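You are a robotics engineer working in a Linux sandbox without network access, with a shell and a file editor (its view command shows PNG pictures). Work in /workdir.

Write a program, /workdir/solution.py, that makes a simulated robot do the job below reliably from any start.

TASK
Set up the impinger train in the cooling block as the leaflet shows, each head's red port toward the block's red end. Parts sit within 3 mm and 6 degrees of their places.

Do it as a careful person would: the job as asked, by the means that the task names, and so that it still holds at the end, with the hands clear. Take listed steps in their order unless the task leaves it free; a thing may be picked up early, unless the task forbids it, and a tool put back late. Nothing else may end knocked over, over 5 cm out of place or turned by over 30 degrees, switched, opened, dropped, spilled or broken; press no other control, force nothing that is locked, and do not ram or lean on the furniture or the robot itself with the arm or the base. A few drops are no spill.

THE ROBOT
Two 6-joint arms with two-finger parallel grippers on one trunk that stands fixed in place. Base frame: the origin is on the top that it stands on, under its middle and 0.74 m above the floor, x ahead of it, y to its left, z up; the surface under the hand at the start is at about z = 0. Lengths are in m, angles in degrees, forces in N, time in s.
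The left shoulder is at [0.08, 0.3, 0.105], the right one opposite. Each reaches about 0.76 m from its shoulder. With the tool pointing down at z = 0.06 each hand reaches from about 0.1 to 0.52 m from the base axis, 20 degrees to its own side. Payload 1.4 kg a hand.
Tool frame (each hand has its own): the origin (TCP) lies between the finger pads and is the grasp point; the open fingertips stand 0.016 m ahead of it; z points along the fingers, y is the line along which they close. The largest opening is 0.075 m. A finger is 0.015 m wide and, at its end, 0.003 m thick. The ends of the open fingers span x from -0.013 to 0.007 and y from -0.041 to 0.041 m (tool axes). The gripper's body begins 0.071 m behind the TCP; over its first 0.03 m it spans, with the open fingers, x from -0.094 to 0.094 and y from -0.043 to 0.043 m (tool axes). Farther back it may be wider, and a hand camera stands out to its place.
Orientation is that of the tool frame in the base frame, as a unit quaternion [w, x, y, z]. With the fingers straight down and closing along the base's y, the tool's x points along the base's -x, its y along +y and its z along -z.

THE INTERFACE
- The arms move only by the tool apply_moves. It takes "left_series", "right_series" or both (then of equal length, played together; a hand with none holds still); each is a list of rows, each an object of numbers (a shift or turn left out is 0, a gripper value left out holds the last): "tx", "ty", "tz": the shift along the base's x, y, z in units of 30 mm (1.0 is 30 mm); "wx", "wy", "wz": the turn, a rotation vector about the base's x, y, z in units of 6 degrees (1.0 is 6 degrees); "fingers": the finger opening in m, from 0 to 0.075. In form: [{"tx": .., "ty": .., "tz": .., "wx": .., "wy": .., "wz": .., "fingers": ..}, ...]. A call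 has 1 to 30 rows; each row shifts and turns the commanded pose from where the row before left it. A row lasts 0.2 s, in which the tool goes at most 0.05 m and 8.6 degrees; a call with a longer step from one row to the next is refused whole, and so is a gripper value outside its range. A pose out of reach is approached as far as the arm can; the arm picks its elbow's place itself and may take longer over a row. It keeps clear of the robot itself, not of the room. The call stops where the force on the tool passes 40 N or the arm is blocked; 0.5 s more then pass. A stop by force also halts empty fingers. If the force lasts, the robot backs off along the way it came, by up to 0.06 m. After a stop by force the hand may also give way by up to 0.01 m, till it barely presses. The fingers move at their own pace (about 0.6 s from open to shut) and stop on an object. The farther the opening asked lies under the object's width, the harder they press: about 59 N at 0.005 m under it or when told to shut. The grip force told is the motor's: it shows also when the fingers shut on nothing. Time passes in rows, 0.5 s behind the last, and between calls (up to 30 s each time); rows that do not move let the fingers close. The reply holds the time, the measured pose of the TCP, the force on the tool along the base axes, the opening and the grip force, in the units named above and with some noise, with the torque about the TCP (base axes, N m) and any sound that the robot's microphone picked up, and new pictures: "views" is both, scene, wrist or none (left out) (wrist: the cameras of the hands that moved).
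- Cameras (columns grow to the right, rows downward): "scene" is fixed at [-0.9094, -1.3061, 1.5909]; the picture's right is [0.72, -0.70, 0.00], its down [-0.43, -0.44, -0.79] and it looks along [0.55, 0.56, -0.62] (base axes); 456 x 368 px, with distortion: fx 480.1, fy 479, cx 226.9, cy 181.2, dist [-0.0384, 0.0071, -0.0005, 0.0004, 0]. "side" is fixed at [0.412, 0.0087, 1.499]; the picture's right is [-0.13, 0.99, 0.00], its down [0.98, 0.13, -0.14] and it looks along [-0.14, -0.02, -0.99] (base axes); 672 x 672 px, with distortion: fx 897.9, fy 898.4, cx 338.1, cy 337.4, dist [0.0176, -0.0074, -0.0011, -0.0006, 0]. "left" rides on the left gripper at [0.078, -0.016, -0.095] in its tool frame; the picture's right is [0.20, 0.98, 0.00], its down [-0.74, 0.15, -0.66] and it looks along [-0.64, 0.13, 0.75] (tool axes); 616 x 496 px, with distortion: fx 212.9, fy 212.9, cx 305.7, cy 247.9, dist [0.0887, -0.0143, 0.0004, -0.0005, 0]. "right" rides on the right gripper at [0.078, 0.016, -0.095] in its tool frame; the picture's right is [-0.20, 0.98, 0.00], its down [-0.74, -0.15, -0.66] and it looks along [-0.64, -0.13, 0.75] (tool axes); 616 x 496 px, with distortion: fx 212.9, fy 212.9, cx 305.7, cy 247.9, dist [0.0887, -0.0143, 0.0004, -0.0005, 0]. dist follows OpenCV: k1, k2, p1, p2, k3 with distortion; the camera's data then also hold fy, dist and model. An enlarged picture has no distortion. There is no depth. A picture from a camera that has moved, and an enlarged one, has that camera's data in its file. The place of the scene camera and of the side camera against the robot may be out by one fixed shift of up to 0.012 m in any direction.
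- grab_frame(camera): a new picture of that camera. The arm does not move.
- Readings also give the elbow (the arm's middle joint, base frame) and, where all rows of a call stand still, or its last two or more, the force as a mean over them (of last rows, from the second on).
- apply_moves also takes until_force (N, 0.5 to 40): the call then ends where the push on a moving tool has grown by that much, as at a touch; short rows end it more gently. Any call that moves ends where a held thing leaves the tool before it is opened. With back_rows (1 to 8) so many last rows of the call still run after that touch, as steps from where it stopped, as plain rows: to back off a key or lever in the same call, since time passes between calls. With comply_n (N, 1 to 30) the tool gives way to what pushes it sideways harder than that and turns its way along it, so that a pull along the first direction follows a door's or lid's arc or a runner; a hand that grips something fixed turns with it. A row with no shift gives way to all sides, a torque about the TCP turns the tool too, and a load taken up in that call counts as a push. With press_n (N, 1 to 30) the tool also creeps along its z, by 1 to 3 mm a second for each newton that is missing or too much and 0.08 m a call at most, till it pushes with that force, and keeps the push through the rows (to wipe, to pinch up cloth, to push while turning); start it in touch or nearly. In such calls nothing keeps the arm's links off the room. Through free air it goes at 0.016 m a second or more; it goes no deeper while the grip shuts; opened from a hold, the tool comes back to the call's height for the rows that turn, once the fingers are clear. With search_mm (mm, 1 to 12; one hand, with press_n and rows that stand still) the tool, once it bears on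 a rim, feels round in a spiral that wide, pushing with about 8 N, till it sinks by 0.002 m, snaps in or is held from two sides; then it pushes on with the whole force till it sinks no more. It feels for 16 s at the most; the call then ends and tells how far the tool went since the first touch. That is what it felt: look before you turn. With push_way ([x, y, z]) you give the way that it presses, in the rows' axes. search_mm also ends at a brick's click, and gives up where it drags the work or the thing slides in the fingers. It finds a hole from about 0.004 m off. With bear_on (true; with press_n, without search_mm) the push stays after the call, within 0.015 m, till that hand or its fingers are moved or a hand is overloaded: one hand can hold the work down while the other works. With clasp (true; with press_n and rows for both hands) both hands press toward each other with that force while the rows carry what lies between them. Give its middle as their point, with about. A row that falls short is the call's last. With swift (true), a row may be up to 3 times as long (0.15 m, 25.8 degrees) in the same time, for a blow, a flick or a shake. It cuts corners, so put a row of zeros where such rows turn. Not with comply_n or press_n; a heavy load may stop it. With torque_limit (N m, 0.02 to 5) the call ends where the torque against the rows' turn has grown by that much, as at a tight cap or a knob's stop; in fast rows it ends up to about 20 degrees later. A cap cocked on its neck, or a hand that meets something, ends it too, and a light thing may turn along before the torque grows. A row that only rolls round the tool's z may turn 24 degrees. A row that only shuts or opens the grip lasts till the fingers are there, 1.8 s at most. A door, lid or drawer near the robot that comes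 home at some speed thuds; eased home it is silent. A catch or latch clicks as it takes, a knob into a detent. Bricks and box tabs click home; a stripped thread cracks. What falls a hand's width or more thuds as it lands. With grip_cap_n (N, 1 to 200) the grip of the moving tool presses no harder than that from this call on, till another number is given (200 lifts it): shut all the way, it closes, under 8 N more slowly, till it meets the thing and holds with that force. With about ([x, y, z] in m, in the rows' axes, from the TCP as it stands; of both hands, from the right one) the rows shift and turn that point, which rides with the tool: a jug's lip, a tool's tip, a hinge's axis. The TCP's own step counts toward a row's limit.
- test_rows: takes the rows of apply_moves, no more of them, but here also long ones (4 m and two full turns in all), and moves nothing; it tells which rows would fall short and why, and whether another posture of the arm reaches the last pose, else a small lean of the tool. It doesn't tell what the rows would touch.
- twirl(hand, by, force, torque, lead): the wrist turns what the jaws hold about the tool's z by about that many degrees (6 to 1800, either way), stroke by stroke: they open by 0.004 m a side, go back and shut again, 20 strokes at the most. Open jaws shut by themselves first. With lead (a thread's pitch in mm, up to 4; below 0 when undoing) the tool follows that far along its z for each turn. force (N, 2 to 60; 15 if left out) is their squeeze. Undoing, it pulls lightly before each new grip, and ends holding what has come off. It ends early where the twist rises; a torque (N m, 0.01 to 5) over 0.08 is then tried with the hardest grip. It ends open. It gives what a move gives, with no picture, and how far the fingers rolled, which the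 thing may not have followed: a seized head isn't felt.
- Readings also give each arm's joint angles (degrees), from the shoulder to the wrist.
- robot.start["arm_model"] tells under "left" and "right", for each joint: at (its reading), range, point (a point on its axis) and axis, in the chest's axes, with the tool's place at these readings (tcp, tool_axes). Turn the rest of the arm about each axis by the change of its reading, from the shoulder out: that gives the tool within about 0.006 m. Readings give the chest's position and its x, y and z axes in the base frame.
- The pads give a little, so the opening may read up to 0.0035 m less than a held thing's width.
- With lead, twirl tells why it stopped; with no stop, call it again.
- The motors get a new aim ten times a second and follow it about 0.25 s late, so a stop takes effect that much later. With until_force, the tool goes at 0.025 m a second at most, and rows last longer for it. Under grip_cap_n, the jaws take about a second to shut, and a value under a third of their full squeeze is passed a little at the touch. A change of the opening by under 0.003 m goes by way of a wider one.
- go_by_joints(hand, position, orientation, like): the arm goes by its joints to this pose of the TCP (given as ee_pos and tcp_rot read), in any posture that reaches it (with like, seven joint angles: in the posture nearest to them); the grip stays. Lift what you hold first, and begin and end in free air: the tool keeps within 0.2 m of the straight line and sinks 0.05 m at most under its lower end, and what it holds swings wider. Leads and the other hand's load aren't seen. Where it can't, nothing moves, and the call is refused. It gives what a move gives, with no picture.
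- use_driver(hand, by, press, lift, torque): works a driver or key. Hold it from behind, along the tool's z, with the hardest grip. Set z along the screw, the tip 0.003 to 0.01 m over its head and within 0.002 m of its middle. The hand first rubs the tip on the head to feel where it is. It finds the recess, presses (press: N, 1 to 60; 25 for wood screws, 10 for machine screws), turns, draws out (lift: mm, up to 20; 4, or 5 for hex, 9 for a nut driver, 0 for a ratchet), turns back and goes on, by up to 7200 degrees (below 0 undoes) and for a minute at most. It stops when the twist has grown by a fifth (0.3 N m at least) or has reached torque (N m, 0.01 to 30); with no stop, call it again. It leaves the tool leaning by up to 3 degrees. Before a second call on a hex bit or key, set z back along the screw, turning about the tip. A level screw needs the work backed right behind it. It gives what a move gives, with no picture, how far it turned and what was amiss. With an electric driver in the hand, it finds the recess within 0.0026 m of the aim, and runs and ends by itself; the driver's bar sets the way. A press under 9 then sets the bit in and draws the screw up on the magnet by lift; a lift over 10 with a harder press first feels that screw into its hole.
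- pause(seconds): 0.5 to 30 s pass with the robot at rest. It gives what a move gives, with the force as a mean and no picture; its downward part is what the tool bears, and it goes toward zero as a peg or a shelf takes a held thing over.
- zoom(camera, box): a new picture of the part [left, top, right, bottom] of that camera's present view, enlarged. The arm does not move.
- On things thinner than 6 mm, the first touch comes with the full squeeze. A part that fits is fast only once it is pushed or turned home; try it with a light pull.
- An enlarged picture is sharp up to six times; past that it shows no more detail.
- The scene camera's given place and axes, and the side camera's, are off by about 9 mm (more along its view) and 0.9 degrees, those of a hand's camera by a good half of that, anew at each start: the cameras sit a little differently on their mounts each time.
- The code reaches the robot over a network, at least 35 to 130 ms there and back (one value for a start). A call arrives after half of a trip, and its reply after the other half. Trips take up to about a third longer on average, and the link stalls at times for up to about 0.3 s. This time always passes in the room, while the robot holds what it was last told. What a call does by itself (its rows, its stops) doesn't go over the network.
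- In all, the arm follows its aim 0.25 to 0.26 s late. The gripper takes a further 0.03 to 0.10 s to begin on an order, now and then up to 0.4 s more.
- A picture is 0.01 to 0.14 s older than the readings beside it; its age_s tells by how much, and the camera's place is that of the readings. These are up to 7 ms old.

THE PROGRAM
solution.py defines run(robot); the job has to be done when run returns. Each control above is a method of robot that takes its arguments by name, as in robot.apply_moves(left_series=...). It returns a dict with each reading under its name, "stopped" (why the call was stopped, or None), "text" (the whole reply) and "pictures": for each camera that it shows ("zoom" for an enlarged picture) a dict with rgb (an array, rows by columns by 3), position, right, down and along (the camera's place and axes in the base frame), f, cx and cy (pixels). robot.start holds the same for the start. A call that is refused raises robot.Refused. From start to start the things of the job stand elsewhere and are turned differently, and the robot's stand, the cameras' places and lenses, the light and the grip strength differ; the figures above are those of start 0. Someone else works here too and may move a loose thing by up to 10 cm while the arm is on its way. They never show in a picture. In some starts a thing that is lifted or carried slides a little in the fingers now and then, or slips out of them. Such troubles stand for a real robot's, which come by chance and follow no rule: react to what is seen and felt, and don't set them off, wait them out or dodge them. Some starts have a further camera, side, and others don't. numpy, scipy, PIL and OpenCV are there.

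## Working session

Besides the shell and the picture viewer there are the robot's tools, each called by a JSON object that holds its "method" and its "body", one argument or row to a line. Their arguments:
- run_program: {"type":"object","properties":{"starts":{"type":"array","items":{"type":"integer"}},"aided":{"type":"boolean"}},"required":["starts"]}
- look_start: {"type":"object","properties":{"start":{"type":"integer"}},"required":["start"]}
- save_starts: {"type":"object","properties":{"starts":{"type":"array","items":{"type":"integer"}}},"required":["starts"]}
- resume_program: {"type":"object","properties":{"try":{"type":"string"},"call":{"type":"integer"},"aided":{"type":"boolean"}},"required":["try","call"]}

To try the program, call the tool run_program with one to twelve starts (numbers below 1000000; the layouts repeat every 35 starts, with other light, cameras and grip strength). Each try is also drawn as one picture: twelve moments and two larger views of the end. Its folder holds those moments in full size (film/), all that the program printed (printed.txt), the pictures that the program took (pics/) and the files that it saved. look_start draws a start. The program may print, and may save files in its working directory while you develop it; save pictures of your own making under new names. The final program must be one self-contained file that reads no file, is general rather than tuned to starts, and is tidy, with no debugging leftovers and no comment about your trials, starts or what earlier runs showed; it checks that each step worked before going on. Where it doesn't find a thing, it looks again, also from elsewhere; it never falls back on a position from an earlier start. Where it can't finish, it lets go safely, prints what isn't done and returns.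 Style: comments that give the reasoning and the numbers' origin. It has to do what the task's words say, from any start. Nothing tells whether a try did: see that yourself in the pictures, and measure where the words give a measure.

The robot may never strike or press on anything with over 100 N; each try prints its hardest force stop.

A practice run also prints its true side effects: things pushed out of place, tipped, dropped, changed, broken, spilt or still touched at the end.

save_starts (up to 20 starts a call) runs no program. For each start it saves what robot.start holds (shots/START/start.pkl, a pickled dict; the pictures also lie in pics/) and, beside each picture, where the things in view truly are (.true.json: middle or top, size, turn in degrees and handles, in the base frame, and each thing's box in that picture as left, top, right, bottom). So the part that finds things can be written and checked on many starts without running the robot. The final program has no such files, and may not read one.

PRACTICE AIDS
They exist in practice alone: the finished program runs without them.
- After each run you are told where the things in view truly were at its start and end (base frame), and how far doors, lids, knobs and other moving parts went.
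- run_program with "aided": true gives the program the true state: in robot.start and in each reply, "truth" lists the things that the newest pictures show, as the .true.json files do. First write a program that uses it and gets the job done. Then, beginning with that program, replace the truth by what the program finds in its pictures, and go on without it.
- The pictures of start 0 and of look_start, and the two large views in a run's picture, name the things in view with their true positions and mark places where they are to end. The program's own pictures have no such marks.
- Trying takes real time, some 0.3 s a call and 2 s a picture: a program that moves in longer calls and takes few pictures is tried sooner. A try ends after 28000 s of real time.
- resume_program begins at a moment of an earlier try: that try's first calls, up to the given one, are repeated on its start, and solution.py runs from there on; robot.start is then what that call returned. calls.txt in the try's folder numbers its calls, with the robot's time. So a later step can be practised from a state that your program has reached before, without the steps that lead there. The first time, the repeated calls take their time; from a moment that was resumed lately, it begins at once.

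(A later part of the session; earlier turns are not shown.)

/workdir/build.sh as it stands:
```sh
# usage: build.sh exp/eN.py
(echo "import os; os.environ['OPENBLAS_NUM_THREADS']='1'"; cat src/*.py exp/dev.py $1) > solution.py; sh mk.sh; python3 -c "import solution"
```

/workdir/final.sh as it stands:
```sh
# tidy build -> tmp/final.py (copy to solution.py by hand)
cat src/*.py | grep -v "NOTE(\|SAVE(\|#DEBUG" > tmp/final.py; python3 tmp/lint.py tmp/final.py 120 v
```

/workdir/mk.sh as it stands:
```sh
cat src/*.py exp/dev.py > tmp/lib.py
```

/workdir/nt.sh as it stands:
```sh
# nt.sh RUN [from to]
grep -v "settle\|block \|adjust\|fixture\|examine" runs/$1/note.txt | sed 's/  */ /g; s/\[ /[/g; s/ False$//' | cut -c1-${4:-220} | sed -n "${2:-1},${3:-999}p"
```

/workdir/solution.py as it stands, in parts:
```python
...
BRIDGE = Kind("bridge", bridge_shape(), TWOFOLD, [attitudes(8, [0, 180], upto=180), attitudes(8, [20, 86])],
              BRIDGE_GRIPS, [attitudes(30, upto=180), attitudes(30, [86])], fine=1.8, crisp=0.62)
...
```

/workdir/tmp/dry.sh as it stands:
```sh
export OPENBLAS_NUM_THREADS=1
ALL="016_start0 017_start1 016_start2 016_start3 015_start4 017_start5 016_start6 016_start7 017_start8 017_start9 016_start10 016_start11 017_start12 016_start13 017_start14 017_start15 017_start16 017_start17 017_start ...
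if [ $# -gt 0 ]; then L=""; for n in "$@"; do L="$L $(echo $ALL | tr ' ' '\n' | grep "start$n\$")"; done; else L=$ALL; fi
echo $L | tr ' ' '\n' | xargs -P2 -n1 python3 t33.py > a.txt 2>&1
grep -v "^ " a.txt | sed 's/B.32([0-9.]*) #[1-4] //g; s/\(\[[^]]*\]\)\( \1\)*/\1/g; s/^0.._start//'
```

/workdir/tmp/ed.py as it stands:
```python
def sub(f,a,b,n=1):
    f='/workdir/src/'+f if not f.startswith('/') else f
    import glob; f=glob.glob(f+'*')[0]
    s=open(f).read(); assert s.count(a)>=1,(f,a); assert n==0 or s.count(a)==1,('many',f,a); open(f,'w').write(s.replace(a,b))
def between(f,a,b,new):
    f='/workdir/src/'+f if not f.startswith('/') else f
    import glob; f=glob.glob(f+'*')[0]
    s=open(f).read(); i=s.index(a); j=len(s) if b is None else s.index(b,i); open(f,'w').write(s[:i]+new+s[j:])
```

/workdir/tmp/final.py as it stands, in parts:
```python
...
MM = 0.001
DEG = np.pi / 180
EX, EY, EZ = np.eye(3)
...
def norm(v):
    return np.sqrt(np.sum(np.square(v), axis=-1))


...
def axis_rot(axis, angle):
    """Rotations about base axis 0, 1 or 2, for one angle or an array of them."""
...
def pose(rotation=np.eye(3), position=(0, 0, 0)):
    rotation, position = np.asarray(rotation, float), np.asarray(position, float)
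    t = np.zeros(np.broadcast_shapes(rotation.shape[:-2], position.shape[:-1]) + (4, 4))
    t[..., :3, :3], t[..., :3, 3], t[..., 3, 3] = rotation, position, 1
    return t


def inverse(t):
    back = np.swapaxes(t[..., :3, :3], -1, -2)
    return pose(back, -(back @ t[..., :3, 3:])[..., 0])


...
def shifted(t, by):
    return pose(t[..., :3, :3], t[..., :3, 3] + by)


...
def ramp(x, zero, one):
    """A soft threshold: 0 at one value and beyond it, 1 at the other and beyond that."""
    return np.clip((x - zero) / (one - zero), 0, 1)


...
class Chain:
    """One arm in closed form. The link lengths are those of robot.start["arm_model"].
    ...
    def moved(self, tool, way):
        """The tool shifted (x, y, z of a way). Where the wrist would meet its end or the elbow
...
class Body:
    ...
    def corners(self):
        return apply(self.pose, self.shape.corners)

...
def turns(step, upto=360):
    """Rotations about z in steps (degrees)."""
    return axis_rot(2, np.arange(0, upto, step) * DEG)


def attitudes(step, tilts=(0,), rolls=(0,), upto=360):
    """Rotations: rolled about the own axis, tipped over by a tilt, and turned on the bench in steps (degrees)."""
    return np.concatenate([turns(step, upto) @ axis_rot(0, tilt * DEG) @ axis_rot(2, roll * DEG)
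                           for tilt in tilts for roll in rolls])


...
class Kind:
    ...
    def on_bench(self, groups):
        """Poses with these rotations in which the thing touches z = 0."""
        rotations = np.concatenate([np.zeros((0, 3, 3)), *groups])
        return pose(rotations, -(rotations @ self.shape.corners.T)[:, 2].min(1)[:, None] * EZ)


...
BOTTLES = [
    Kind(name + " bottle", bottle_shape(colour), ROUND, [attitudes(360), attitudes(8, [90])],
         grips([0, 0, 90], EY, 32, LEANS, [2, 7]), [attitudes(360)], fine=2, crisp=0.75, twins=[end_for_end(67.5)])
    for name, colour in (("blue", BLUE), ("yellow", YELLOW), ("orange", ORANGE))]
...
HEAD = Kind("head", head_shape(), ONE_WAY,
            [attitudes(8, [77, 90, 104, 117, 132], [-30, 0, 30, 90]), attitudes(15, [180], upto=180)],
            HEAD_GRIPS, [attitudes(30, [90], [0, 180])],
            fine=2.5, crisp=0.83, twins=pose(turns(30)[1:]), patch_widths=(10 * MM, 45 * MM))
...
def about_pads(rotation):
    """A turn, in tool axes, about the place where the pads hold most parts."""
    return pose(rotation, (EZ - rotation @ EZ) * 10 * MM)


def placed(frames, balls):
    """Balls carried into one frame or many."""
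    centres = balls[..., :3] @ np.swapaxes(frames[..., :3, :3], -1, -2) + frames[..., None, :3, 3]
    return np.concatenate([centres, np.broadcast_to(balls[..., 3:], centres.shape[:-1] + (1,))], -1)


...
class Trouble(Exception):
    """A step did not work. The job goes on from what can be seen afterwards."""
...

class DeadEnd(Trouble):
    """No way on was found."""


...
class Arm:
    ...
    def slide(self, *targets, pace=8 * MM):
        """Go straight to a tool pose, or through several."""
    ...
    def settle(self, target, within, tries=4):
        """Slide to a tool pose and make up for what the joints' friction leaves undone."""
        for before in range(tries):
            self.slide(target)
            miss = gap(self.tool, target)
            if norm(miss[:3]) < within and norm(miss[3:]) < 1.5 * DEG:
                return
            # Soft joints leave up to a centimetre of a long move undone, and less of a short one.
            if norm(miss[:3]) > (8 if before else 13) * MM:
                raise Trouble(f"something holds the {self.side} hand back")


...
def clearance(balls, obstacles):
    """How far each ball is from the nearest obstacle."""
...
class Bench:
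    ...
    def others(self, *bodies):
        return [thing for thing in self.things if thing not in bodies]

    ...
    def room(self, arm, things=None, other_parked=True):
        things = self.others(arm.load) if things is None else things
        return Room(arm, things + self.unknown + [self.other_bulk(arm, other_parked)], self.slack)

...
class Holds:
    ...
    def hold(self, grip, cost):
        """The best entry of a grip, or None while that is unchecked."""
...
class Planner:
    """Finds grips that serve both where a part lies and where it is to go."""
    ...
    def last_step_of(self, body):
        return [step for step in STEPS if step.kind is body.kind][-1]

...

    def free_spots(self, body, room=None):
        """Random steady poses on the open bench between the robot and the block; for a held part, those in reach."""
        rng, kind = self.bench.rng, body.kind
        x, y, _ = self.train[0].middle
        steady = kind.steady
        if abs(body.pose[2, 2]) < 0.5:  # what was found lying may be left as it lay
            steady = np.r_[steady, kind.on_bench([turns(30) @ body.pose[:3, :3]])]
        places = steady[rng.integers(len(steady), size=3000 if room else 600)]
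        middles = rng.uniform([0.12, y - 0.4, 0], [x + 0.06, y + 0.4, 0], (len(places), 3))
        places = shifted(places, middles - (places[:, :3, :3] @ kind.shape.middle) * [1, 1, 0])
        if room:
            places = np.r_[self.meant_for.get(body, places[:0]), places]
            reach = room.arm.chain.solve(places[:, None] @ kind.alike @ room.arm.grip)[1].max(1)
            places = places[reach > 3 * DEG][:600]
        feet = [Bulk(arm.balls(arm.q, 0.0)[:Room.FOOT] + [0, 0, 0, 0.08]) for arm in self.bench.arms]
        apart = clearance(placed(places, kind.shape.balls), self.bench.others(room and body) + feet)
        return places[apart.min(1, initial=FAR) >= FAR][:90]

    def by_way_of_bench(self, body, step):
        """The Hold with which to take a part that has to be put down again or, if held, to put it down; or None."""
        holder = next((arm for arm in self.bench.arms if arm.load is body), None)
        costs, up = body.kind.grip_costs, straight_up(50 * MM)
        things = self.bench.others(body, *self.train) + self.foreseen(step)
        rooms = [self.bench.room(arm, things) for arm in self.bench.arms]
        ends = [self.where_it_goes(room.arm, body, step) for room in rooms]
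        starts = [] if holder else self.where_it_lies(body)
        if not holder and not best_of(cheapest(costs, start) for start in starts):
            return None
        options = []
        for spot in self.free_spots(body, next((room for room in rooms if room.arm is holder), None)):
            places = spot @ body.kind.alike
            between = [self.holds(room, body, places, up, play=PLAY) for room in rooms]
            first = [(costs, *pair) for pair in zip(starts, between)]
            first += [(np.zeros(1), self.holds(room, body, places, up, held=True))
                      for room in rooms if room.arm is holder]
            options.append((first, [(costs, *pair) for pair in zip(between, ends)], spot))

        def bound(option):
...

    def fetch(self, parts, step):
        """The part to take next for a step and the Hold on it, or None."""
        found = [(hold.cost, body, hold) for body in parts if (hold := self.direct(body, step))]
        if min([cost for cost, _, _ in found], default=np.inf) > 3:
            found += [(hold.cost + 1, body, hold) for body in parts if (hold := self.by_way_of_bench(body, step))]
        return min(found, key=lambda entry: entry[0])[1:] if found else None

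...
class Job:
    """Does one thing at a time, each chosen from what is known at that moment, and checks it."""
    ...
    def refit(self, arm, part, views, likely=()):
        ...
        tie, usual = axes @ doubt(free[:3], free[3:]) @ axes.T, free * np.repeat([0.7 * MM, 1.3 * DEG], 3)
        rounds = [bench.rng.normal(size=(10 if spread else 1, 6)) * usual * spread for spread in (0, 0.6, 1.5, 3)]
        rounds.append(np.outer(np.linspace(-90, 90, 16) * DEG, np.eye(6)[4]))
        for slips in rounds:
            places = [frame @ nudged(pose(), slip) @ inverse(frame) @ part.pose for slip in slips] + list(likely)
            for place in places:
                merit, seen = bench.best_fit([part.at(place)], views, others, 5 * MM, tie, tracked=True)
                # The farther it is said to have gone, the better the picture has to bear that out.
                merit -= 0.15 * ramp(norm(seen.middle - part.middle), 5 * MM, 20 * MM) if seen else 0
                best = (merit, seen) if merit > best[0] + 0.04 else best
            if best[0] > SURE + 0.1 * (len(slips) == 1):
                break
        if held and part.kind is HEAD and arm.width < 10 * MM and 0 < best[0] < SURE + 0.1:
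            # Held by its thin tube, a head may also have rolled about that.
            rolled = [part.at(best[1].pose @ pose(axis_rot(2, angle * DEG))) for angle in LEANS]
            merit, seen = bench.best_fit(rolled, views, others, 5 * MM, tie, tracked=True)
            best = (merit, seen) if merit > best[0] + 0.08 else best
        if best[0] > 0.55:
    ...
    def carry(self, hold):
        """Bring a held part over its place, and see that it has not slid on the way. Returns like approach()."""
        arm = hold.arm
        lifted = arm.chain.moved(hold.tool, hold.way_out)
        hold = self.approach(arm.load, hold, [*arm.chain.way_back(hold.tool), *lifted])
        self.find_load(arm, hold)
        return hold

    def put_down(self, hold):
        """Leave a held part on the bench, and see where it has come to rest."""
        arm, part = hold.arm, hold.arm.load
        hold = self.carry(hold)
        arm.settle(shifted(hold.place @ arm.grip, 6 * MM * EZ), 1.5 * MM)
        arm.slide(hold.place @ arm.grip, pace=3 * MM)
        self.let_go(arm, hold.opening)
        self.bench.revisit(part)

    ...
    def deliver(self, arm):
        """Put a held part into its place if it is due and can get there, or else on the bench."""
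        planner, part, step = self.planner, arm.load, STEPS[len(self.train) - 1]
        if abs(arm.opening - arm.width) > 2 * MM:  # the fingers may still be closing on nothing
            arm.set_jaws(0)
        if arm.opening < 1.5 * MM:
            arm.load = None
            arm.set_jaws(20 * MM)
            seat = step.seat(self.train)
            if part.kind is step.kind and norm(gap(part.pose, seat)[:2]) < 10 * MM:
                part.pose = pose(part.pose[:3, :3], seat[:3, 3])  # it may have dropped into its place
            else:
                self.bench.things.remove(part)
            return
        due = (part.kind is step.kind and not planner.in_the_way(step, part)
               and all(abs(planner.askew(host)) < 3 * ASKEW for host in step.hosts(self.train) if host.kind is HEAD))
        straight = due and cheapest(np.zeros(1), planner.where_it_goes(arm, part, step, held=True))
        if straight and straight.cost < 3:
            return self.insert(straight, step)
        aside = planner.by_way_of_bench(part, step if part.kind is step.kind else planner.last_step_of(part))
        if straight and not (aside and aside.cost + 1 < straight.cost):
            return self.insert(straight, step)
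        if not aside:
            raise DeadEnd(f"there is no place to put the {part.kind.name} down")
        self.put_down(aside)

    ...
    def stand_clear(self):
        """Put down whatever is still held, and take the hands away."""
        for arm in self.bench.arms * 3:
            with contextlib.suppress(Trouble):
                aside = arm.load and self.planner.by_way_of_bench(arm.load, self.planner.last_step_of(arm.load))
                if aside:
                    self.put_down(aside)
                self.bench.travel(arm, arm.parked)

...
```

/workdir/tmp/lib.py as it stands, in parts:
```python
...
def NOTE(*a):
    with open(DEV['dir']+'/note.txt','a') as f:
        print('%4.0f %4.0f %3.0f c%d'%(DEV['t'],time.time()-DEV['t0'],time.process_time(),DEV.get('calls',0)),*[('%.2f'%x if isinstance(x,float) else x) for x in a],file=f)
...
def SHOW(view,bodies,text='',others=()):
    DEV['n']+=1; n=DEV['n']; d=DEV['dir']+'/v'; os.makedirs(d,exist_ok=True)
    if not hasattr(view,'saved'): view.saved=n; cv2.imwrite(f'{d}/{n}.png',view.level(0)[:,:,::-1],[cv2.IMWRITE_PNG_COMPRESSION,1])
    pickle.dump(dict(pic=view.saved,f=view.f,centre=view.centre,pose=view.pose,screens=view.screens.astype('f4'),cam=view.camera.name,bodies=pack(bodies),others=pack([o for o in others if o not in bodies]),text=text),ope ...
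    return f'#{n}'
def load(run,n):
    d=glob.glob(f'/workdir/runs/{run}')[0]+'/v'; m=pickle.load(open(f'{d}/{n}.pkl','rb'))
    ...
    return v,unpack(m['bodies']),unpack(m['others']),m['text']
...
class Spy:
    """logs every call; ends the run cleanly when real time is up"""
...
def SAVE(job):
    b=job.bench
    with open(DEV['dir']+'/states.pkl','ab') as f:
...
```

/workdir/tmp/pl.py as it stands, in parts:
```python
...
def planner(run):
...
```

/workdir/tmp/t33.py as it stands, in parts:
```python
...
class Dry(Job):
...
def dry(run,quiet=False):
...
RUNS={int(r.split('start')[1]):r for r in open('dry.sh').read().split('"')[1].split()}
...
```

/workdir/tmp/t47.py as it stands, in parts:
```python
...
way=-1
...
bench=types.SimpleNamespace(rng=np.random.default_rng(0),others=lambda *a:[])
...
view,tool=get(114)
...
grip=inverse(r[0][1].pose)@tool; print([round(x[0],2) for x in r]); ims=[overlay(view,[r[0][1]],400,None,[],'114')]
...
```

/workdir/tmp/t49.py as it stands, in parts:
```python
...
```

```bash
cd /workdir/tmp; python3 - <<'E'
from ed import *
sub('50_','''class DeadEnd(Trouble):
''','''class HeldBack(Trouble):
    """The hand, or what it holds, has met something on its way."""


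class DeadEnd(Trouble):
''')
sub('50_','raise Trouble(f"something holds','raise HeldBack(f"something holds')
sub('80_','''        arm.settle(shifted(hold.place @ arm.grip, 6 * MM * EZ), 1.5 * MM)
        arm.slide(hold.place @ arm.grip, pace=3 * MM)
''','''        with contextlib.suppress(HeldBack):  # a part that hangs lower than it seemed is on the bench that much sooner
            arm.settle(shifted(hold.place @ arm.grip, 20 * MM * EZ), 4 * MM)
            arm.settle(shifted(hold.place @ arm.grip, 6 * MM * EZ), 1.5 * MM)
            arm.slide(hold.place @ arm.grip, pace=3 * MM)
''')
sub('80_','''            arm.settle(shifted(hold.place @ arm.grip, 20 * MM * EZ), 4 * MM)
''','')
sub('80_','''                merit -= 0.15 * ramp(norm(seen.middle - part.middle), 5 * MM, 20 * MM) if seen else 0
''','''                merit -= 0.17 / part.kind.crisp * ramp(norm(seen.middle - part.middle), 5 * MM, 20 * MM) if seen else 0
''')
sub('80_','''aside = planner.by_way_of_bench(part, step if part.kind is step.kind else planner.last_step_of(part))''',
 '''aside = planner.leave(arm, step if part.kind is step.kind else planner.last_step_of(part))''')
sub('80_','''aside = arm.load and self.planner.by_way_of_bench(arm.load, self.planner.last_step_of(arm.load))''',
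 '''aside = arm.load and self.planner.leave(arm, self.planner.last_step_of(arm.load))''')
sub('70_','''    def free_spots(self, body, room=None):
        """Random steady poses on the open bench between the robot and the block; for a held part, those in reach."""
        rng, kind = self.bench.rng, body.kind
        x, y, _ = self.train[0].middle
        steady = kind.steady
        if abs(body.pose[2, 2]) < 0.5:  # what was found lying may be left as it lay
            steady = np.r_[steady, kind.on_bench([turns(30) @ body.pose[:3, :3]])]
        places = steady[rng.integers(len(steady), size=3000 if room else 600)]
''','''    def free_spots(self, body, room, rests):
        """Random steady poses (or these rests) on the open bench before the block; for a held part, those in reach."""
        rng, kind = self.bench.rng, body.kind
        x, y, _ = self.train[0].middle
        if rests is None:
            rests = kind.steady
            if abs(body.pose[2, 2]) < 0.5:  # what was found lying may be left as it lay
                rests = np.r_[rests, kind.on_bench([turns(30) @ body.pose[:3, :3]])]
        places = rests[rng.integers(len(rests), size=3000 if room else 600)]
''')
sub('70_','def by_way_of_bench(self, body, step):','def by_way_of_bench(self, body, step, rests=None):')
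sub('70_','if room.arm is holder), None)):','if room.arm is holder), None), rests):')
sub('70_','''    def fetch(self, parts, step):
''','''    def leave(self, arm, step):
        """The Hold with which to put a held part down, or None.

        A part that has swung too far in the fingers to be laid down steadily is
        set down just as it hangs from them, and finds its own rest.
        """
        hanging = arm.load.kind.on_bench([turns(30) @ Chain.DOWN @ arm.grip[:3, :3].T])
        # The fingertips stand 18 mm ahead of the tool's origin, and have to clear the bench too.
        hanging = shifted(hanging, EZ * max(21 * MM - (hanging[0] @ arm.grip)[2, 3], 0))
        return self.by_way_of_bench(arm.load, step) or self.by_way_of_bench(arm.load, step, hanging)

    def fetch(self, parts, step):
''')
E
cd ..; grep -n "free_spots" src/*.py; sh final.sh; sh mk.sh; cd tmp; timeout 200 python3 t47.py | head -4
cat > t48.py <<'E'
# dry run in which parts swing or slide in the fingers at random
from t33 import *
import t33
R=np.random.default_rng(int(sys.argv[1]))
def find_load(s,arm,hold=None):
    if hold is None and R.random()<.3 and arm.load.kind not in BOTTLES and s.log.count('~')<7:
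        a=R.choice([-1,1])*R.uniform(35,90)*DEG
        arm.grip=arm.grip@about_pads(axis_rot(1,a))@pose(position=[R.normal()*3*MM,0,0]); arm.load.pose=arm.tool@inverse(arm.grip)
        low=arm.load.corners[:,2].min()
        s.log+=['~']
        if low<0: arm.slide(arm.chain.moved(arm.tool,np.array([0,0,-low,.2])))
Dry.find_load=find_load
old=Planner.by_way_of_bench
def bw(s,body,step,rests=None):
    h=old(s,body,step,rests)
    if rests is not None: print('   hang',body.kind.name,h and round(h.cost,1))
    return h
Planner.by_way_of_bench=bw
dry(RUNS[int(sys.argv[1])])
E
export OPENBLAS_NUM_THREADS=1; echo 21 30 5 9 | tr ' ' '\n' | timeout 400 xargs -P2 -n1 python3 t48.py 2>&1 | sed 's/B.32([0-9.]*) #[1-4] //g'
```

```text
src/70_plan.py:265:    def free_spots(self, body, room, rests):
src/70_plan.py:295:        for spot in self.free_spots(body, next((room for room in rooms if room.arm is holder), None), rests):
unused top []
unused attrs []
2835 lines; 0 over 120
[np.float64(0.82), np.float64(0.82), np.float64(0.81), np.float64(0.81), np.float64(0.79), np.float64(0.77), np.float64(0.75), np.float64(0.71), np.float64(0.54), np.float64(0.53), np.float64(0.5), np.float64(0.37)]
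117 stay 0.58 True [(16, np.float64(0.582688602305982), array([-0.05, -0.43,  2.15, -0.17,  3.48,  0.74]))]
119 stay 0.95 True [(1, np.float64(0.9477053604571886), array([ 1.87, -0.16, -1.31,  0.79,  1.01, -0.37]))]
121 stay 1.05 True [(1, np.float64(1.0688005393459998), array([-2.3 ,  0.37,  0.76, -0.76, -2.79, -0.18]))]
015_start30 OK 30s Hr42(3.1) v Hr42(2.9) #5 T T Hr42(3.5) v Hl42(2.8) ~ v Hr42(2.9) #6(2.8) T Hr6(4.4) v Hr42(3.1) #7(2.9) T Hr6(5.2) v Hr42(3.2) #8(2.1) T Ur13(0.9) #9 Ur57(3.0) #10 Ur57(3.2) #11 Zr22(3.1) #12 Nr8(1.5) ~ v Nr8(1.8) #13
   hang head 12.0
   hang head 12.0
   hang head 0.6
   hang bridge 0.5
   hang bridge 0.5
020_start21 OK 31s Ul13(0.8) v Hr21(3.5) #5(2.4) T Hr42(3.3) v Hr42(3.1) ~ v Hr42(3.8) v Hl42(3.6) #6(2.5) T T Hl42(4.2) ~ v Hl6(4.7) ~ v Hl42(0.6) #7 Hr6(5.1) v Hr42(3.6) #8(3.3) T Ul13(0.7) ~ v Ul13(0.5) #9 Ur13(0.6) #10 Ul13(0.8) v Ur13(0.6) ~ v Ur13(0.5) #11 Zl22(1.4) #12 Nr8(2.2) #13
   hang head 1.2
017_start9 OK 26s Ur13(3.0) v Hr6(4.2) v Hr42(2.9) #5 T T Hr42(4.7 c2) v Hr42(2.9) ~ v Hr42(0.5) ~ v Hl42(2.3) #6(2.1) Hr6(5.0) v Hr42(3.2) #7(2.9) T Hr6(7.4) ~ v Hr42(2.9) #8 T Ur13(0.9) #9 Ur57(2.8) #10 Ur57(2.8) #11 Zr22(1.4) #12 Nr8(1.5) #13
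   hang head 1.1
   hang head 12.0
   hang head 12.0
017_start5 OK 54s Hr42(3.7 c4) ~ v Hr42(0.5) ~ v Hl42(1.6) ~ v Hr42(2.8) v Hl42(1.7) #5 Hr42(4.1 c5) #6(2.8) T Hr6(5.1) v Hr42(3.1) ~ v Hl42(3.8) #7(3.5) T Hr6(5.8) ~ v Hr6(4.9) v Hr42(1.8) #8 Ur13(0.9) ~ #9 Ur57(2.8) #10 Ur13(3.2) v Ur57(2.8) ~ v Ul13(2.9) #11 Zr22(1.9) #12 Nr8(1.5) #13
```

```bash
cd /workdir; cat > exp/e9.py <<'E'
real_run=run
def inject():
    n=[0,0]; bw=Planner.by_way_of_bench; pd=Job.put_down; carry=Job.carry
    def bw2(s,body,step,rests=None):
        if rests is None and n[0]%2==0 and n[0]<6 and any(a.load is body for a in s.bench.arms): return None
        h=bw(s,body,step,rests)
        if rests is not None: NOTE('HANG',body.kind.name,h and h.cost)
        return h
    def pd2(s,hold):
        n[0]+=1; n[1]=n[0]%2==0
        try: pd(s,hold)
        finally: n[1]=0
    def carry2(s,hold):
        h=carry(s,hold)
        if n[1]: NOTE('TOO DEEP'); h=h._replace(place=shifted(h.place,-EZ*24*MM))
        return h
    Planner.by_way_of_bench,Job.put_down,Job.carry=bw2,pd2,carry2
def run(robot):
    if robot.start['t']<1: inject()
    try: real_run(Spy(robot,LIMIT))
    except OutOfTime: print('out of time')
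    except Exception:
        import traceback; NOTE('CRASH',traceback.format_exc()); print(traceback.format_exc()[-400:])
    NOTE('END')
LIMIT=1100
E
sh build.sh exp/e9.py
```

```text
(no output)
```

{"method": "run_program", "body": {
  "starts": [126,135]
}}

```text
start 126: the program ran to its end; ended at 682 s after 436 calls; force stops 0; side effects: none; picture: runs/031_start126/film.png
truly, at the start (base frame, m): impinger bottle middle [0.441, 0.392, 0.053], turned 14.0 degrees; impinger bottle middle [0.232, 0.228, 0.053], turned 45.0 degrees; impinger bottle middle [0.063, 0.088, 0.053], turned -166.0 degrees; impinger bottle middle [0.453, 0.18, 0.053], turned -48.0 degrees; impinger head middle [0.189, -0.098, 0.018], turned -168.0 degrees; impinger head middle [0.359, -0.181, 0.018], turned 82.0 degrees; impinger head middle [0.503, -0.262, 0.018], turned 95.0 degrees; impinger head middle [0.188, -0.342, 0.018], turned -1.0 degrees; bridge tube middle [0.263, 0.311, 0.024], turned 166.0 degrees; bridge tube middle [0.462, 0.088, 0.024], turned 156.0 degrees; bridge tube middle [0.327, 0.244, 0.024], turned -104.0 degrees; inlet nozzle middle [0.289, -0.197, 0.021], turned 148.0 degrees; outlet nipple middle [0.215, -0.017, 0.008], turned 86.0 degrees; head stand middle [0.346, -0.305, 0.048], turned -4.0 degrees; display board middle [0.367, 0.575, 0.007], turned -90.0 degrees; battery cell middle [0.283, 0.585, 0.016], turned 90.0 degrees
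truly, at the end (base frame, m): impinger bottle middle [0.375, 0.095, 0.059], turned -61.0 degrees; impinger bottle middle [0.375, 0.025, 0.059], turned 42.0 degrees; impinger bottle middle [0.375, -0.045, 0.059], turned 158.0 degrees; impinger bottle middle [0.375, -0.115, 0.059], turned -105.0 degrees; impinger head middle [0.375, 0.096, 0.079], turned -90.0 degrees; impinger head middle [0.359, -0.181, 0.018], turned 82.0 degrees; impinger head middle [0.375, -0.046, 0.079], turned -91.0 degrees; impinger head middle [0.376, 0.025, 0.079], turned -90.0 degrees; bridge tube middle [0.263, 0.311, 0.024], turned 166.0 degrees; bridge tube middle [0.168, 0.083, 0.024], turned -149.0 degrees; bridge tube middle [0.327, 0.244, 0.024], turned -104.0 degrees; inlet nozzle middle [0.289, -0.197, 0.021], turned 148.0 degrees; outlet nipple middle [0.215, -0.017, 0.008], turned 86.0 degrees; head stand middle [0.346, -0.305, 0.048], turned -4.0 degrees; fittings block middle [0.261, 0.001, 0.01], turned -92.0 degrees; leaflet middle [0.624, 0.03, 0.133], turned -90.0 degrees
Trying again: the right arm cannot make way.
Trying again: the head lies otherwise than it seemed.
out of time

start 135: the program ran to its end; ended at 684 s after 427 calls; force stops 0; side effects: none; picture: runs/031_start135/film.png
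truly, at the start (base frame, m): impinger bottle middle [0.231, 0.16, 0.053], turned 135.0 degrees; impinger bottle middle [0.273, 0.091, 0.053], turned -136.0 degrees; impinger bottle middle [0.455, 0.163, 0.053], turned -126.0 degrees; impinger bottle middle [0.485, -0.044, 0.053], turned 49.0 degrees; impinger head middle [0.306, -0.223, 0.018], turned -2.0 degrees; impinger head middle [0.377, -0.418, 0.018], turned 101.0 degrees; impinger head middle [0.133, -0.554, 0.018], turned 41.0 degrees; impinger head middle [0.452, -0.268, 0.018], turned -13.0 degrees; bridge tube middle [0.429, 0.037, 0.024], turned 72.0 degrees; bridge tube middle [0.118, 0.002, 0.024], turned 88.0 degrees; bridge tube middle [0.44, -0.337, 0.024], turned 165.0 degrees; inlet nozzle middle [0.141, -0.245, 0.021], turned 111.0 degrees; outlet nipple middle [0.117, -0.085, 0.021], turned -30.0 degrees; display board middle [0.367, 0.375, 0.007], turned -90.0 degrees; air pump middle [0.445, 0.425, 0.022], turned 0.0 degrees; battery cell middle [0.283, 0.385, 0.016], turned 90.0 degrees
truly, at the end (base frame, m): impinger bottle middle [0.375, -0.175, 0.059], turned 109.0 degrees; impinger bottle middle [0.375, -0.105, 0.059], turned -125.0 degrees; impinger bottle middle [0.375, -0.245, 0.059], turned 137.0 degrees; impinger bottle middle [0.375, -0.315, 0.059], turned 20.0 degrees; impinger head middle [0.175, 0.081, 0.018], turned 60.0 degrees; impinger head middle [0.375, -0.104, 0.079], turned -90.0 degrees; impinger head middle [0.376, -0.175, 0.079], turned -90.0 degrees; impinger head middle [0.452, -0.268, 0.018], turned -13.0 degrees; bridge tube middle [0.429, 0.037, 0.024], turned 72.0 degrees; bridge tube middle [0.118, 0.002, 0.024], turned 88.0 degrees; bridge tube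 middle [0.167, -0.123, 0.024], turned -119.0 degrees; inlet nozzle middle [0.141, -0.245, 0.021], turned 111.0 degrees; outlet nipple middle [0.117, -0.085, 0.021], turned -30.0 degrees; head stand middle [0.243, -0.497, 0.048], turned 10.0 degrees; fittings block middle [0.25, -0.21, 0.01], turned -90.0 degrees; battery cell middle [0.247, 0.385, 0.016], turned -90.0 degrees
out of time
```

```bash
cd /workdir; for s in 126 135; do echo == $s; grep -A5 "HANG\|TOO DEEP\|TROUBLE" runs/031_start$s/note.txt | sed 's/^ *[0-9]* *[0-9]* *[0-9]* //; s/  */ /g' | cut -c1-130; done; grep -n "def make_way" -A30 src/60_bench.py
```

```text
== 126
c138 HANG bridge 0.48
c138 DOWN bridge [170.48 86.01 7.36] cost 0.48 [-53. -4. 126. 58. 0. 83.]
c140 refit 1 0.89 [-0.01 -0.39 1.01 0.17 0.09 -0.19] #94
c141 settle [-0.65 0.08 -1.94 0.17 0.29 -0.17]
c142 settle [ 0.06 -0.16 -0.12 -0.01 0.12 0.19]
c147 inspect left 0.86 ['#95']
--
c382 TOO DEEP
c383 settle [ 0.73 -0.29 -18.58 -0.76 -0.13 -0.11]
c385 TROUBLE the right arm cannot make way
c385 TAKE head [138.4 -36.75 17.61] left cost 3.01 w 42 [-77. -5. 135. 21. -4. -7.] [ 0. 0. 60. 142.63]
c389 again 1.03 [ -3.14 -3.27 -0.12 -1.34 -11.37 -0.94] ['#174']
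c389 TROUBLE the head lies otherwise than it seemed
c389 TAKE head [134.44 -40.11 19.63] right cost 4.38 w 42 [ 86. 35. 87. 73. -13. 6.] [ 0. 0. 60. 142.63]
c392 neighbour bridge 0.20 [ 2.42 -3.12 0.78 -1.17 1.38 -0.19] #175
c393 again 1.04 [0.83 1.07 1.34 1.12 0.59 0.81] ['#176']
c394 settle [ 0.19 0.18 -0.72 -0.35 0.24 -0.07]
c395 settle [ 0.13 -2.67 -1.43 0.03 -0.02 -0.03]
== 135
c116 HANG bridge 2.83
c116 DOWN bridge [ 168.66 -115.45 0.68] cost 2.83 [ 58. -3. 125. 55. -1. 2.]
c119 refit 10 0.75 [ 1.27 0.22 1. -0.41 2.21 0.86] #70
c120 settle [ 0.4 -0.18 -0.29 -0.23 -0.11 0.2 ]
c125 inspect right 1.20 ['#71']
c125 TAKE blue bottle [276.42 93.13 52.58] right cost 0.15 w 32 [ 60. 39. 58. 73. -12. -52.] [ 0. 0. 60. 151.84]
--
c278 TOO DEEP
c279 settle [ 0.14 -0.2 -18.64 -0.96 0.03 -0.22]
c285 inspect left 1.11 ['#126']
c285 TAKE head [228.81 70.58 18.78] left cost 3.60 w 42 [-27. -12. 144. 36. -14. 98.] [ 0. 0. 60. 142.63]
c288 again 0.94 [ 1.34 -0.24 -1.55 0.85 -0.21 -0.34] ['#127', '#128']
c289 settle [-0.08 -0.61 -1.26 0.26 0.21 -0.27]
--
c350 HANG head 2.05
c350 DOWN head [216.36 60.33 21.49] cost 2.05 [ 60. 29. 89. 62. -0. -90.]
c353 refit 1 0.99 [ 0.48 -0.04 1.44 0.77 -3.87 -0.2 ] #147
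c354 settle [ 1.04 -2.03 -0.8 0.34 0.33 -0.14]
c355 settle [-0.61 -0.45 0.95 0.1 -0.19 -0.04]
c360 inspect left 0.95 ['#148']
--
c419 TOO DEEP
c420 settle [ -3.49 -5.49 -18.77 -1.93 1.62 -0.43]
c427 inspect left 0.81 ['#167']
c427 TAKE head [173.69 81.3 18.01] right cost 4.15 w 42 [ 52. 23. 105. 43. 17. -82.] [ 0. 0. 60. 142.63]
c427 END
69:    def make_way(self, arm, postures, opening):
70-        """Moves are planned as if the other arm were parked; park it only if it is in the way of these postures."""
71-        if Room(arm, [self.other_bulk(arm, False)]).for_others(postures, opening).min() < 20 * MM:
72-            self.park(self.other_arm(arm))
73-
74-    def go(self, arm, route, opening):
75-        postures = np.concatenate([np.linspace(a, b, 25) for a, b in zip([arm.q, *route], route)])
76-        self.make_way(arm, postures, opening)
77-        arm.follow(route, opening)
78-
79-    def park(self, arm):
80-        if np.abs(arm.q - arm.parked).max() > 3 * DEG:
81-            route = self.room(arm, other_parked=False).route(arm.parked, arm.opening, self.rng)
82-            if route is None:
83-                raise Trouble(f"the {arm.side} arm cannot make way")
84-            arm.follow(route)
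85-
86-    def travel(self, arm, goal, opening=None):
87-        """Bring an arm to a posture by a free route, and its empty fingers to an opening."""
88-        for tries in range(4):
89-            if not differ(arm.tool, arm.chain.tool(goal), 12 * MM, 3 * DEG) and (tries or opening is None):
90-                return
91-            route = self.room(arm).route(goal, opening or arm.opening, self.rng)
92-            if route is None:
93-                raise Trouble(f"there is no free way for the {arm.side} arm")
94-            self.go(arm, route, opening)
95-        raise Trouble(f"the {arm.side} arm does not get there")
96-
97-    def take_vantage(self, arm, points, near, far, subjects=(), helping=False):
98-        """Move a hand's camera to where it sees the points.
99-
```

```bash
cd /workdir; sh final.sh; cp tmp/final.py solution.py; cd tmp; sed -e 's/if low<0:/if low<-.012:/; s/\[0,0,-low,.2\]/[0,0,-low-.012,.2]/' t48.py > t49.py; cat > t50.py <<'E'
from t33 import *
import t33
old=t33.setup
def setup(run):
    j=old(run)
    for t in j.bench.things:
        if t.kind is HEAD:
            p=shifted(HEAD.on_bench([attitudes(15,[180],upto=180)])[3],t.pose[:3,3]*[1,1,0])
            if clearance(placed(p,HEAD.shape.balls),j.bench.others(t)).min()>0: t.pose=p; j.log.append('up')
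    return j
t33.setup=setup
dry(RUNS[int(sys.argv[1])])
E
export OPENBLAS_NUM_THREADS=1; printf 't50.py 21\nt50.py 3\nt49.py 14\nt49.py 22\nt49.py 7\nt49.py 33\n' | timeout 240 xargs -P2 -L1 python3 2>&1 | grep -v hang | sed 's/B.32([0-9.]*) #[1-4] //g'
```

```text
unused top []
unused attrs []
2835 lines; 0 over 120
020_start21 OK 27s up up up up Ul13(0.8) v Hl6(4.9) v Hl42(2.6) #5 T Hr6(7.7) v Hl42(3.6) #6(2.5) T T Hl6(7.2) v Hr42(3.1) #7(2.9) T Hl6(8.1) v Hr42(2.4) #8 T Ul13(0.7) #9 Ur13(0.6) #10 Ul13(0.8) v Ur13(0.6) #11 Zl22(1.4) #12 Nr8(2.2) #13
016_start3 OK 31s up up Hr6(4.0) v Hl42(2.4) #5 T Hr6(5.1) v Hl42(3.1) #6 T T Hr6(6.7) v Hr42(3.2) #7(3.0) T Hr6(11.7 c1) v Hr42(3.3) #8(3.2) T Ul13(0.6) #9 Ur13(0.9) #10 Ul13(1.0) v Ur13(0.8) #11 Zr22(2.8) v Zr22(1.4) #12 Nr8(2.0) #13
017_start14 OK 24s Ur13(5.3 c3) v Hl42(2.2) #5 T Hr42(3.4) #6(3.0) T Hr42(3.8) v Hl42(3.3) #7(3.1) T Hr6(4.4) v Hr42(3.2) #8(3.0) T Ur13(0.5) ~ v Ul13(0.5) #9 Ur13(0.7) ~ #10 Ul13(3.6) ~ v Ur13(1.5) #11 Zl22(3.9 c2) #12 Nr8(1.5) ~ #13
020_start22 OK 28s Ur13(7.5 c2) v Hr42(3.2) #5(3.0) T Hr42(3.5) v Hr42(3.0) #6(2.8) T Hr42(4.2) ~ v Hr42(0.3) #7 Hr6(4.7) v Hr42(2.6) ~ v Hl6(4.1) ~ v Hr6(6.1) ~ v Hr42(1.9) #8 Ur13(0.6) #9 Ur13(1.9) #10 Ur57(2.8) #11 Zr22(1.4) #12 Nr8(1.5) #13
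Trying again: no bridge is to be found.
Trying again: no bridge is to be found.
Trying again: no bridge is to be found.
Trying again: no bridge is to be found.
Trying again: no bridge is to be found.
Trying again: no bridge is to be found.
Trying again: no bridge is to be found.
016_start7 FAIL 24s Hr42(2.5) v Hr42(4.2) v Hr42(2.0) ~ v Hl42(2.8) #5(2.7) T Hr42(3.2) ~ v Hr42(0.6) #6 Hr42(3.5) #7(3.0) T Hr42(4.4) #8 Ur57(2.6) #9 Ur57(4.4) #10 [no bridge is to be found] [no bridge is to be found] [no bridge is to be found] [no bridge is to be found] [no bridge is to be found] [no bridge is to be found] [no bridge is to be found] [no bridge is to be found]
020_start33 OK 33s Hr42(3.3) #5(3.0) T Hl6(4.4) v Hl42(2.7) #6(2.6) T Hr42(4.5) v Hr42(3.0) ~ v Hr42(0.8) ~ v Hr42(1.9) #7 T Hr6(4.0) v Hr42(2.6) ~ v Hr42(0.4) ~ #8 T Ul13(0.9) #9 Ur13(1.5) #10 Ur57(3.0) ~ #11 Zr22(1.4) #12 Nl16(4.9) v Nr8(2.3) ~ v Nr8(1.5) #13
```

```bash
cd /workdir/tmp; python3 -c "
from t33 import *
print('bridges in the stored scene of layout 7:',sum(t.kind is BRIDGE for t in setup(RUNS[7]).bench.things))"; cd ..; cp -r src tmp/src_bak9; cp solution.py tmp/solution_032.py; diff solution.py tmp/solution_029.py; grep -c "NOTE\|SAVE\|DEBUG\|SHOW" solution.py; python3 -c "import solution"
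```

```text
bridges in the stored scene of layout 7: 2
1196,1199d1195
< class HeldBack(Trouble):
<     """The hand, or what it holds, has met something on its way."""
< 
< 
1375c1371
<                 raise HeldBack(f"something holds the {self.side} hand back")
---
>                 raise Trouble(f"something holds the {self.side} hand back")
2248,2249c2244,2245
<     def free_spots(self, body, room, rests):
<         """Random steady poses (or these rests) on the open bench before the block; for a held part, those in reach."""
---
>     def free_spots(self, body, room=None):
>         """Random steady poses on the open bench between the robot and the block; for a held part, those in reach."""
2252,2256c2248,2251
<         if rests is None:
<             rests = kind.steady
<             if abs(body.pose[2, 2]) < 0.5:  # what was found lying may be left as it lay
<                 rests = np.r_[rests, kind.on_bench([turns(30) @ body.pose[:3, :3]])]
<         places = rests[rng.integers(len(rests), size=3000 if room else 600)]
---
>         steady = kind.steady
>         if abs(body.pose[2, 2]) < 0.5:  # what was found lying may be left as it lay
>             steady = np.r_[steady, kind.on_bench([turns(30) @ body.pose[:3, :3]])]
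>         places = steady[rng.integers(len(steady), size=3000 if room else 600)]
2267c2262
<     def by_way_of_bench(self, body, step, rests=None):
---
>     def by_way_of_bench(self, body, step):
2278c2273
<         for spot in self.free_spots(body, next((room for room in rooms if room.arm is holder), None), rests):
---
>         for spot in self.free_spots(body, next((room for room in rooms if room.arm is holder), None)):
2305,2315d2299
<     def leave(self, arm, step):
<         """The Hold with which to put a held part down, or None.
< 
<         A part that has swung too far in the fingers to be laid down steadily is
<         set down just as it hangs from them, and finds its own rest.
<         """
<         hanging = arm.load.kind.on_bench([turns(30) @ Chain.DOWN @ arm.grip[:3, :3].T])
<         # The fingertips stand 18 mm ahead of the tool's origin, and have to clear the bench too.
<         hanging = shifted(hanging, EZ * max(21 * MM - (hanging[0] @ arm.grip)[2, 3], 0))
<         return self.by_way_of_bench(arm.load, step) or self.by_way_of_bench(arm.load, step, hanging)
< 
2411c2395
<                 merit -= 0.17 / part.kind.crisp * ramp(norm(seen.middle - part.middle), 5 * MM, 20 * MM) if seen else 0
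---
>                 merit -= 0.15 * ramp(norm(seen.middle - part.middle), 5 * MM, 20 * MM) if seen else 0
2591,2593c2575,2576
<         with contextlib.suppress(HeldBack):  # a part that hangs lower than it seemed is on the bench that much sooner
<             arm.settle(shifted(hold.place @ arm.grip, 6 * MM * EZ), 1.5 * MM)
<             arm.slide(hold.place @ arm.grip, pace=3 * MM)
---
>         arm.settle(shifted(hold.place @ arm.grip, 6 * MM * EZ), 1.5 * MM)
>         arm.slide(hold.place @ arm.grip, pace=3 * MM)
2692c2675
<         aside = planner.leave(arm, step if part.kind is step.kind else planner.last_step_of(part))
---
>         aside = planner.by_way_of_bench(part, step if part.kind is step.kind else planner.last_step_of(part))
2812c2795
<                 aside = arm.load and self.planner.leave(arm, self.planner.last_step_of(arm.load))
---
>                 aside = arm.load and self.planner.by_way_of_bench(arm.load, self.planner.last_step_of(arm.load))
0
```

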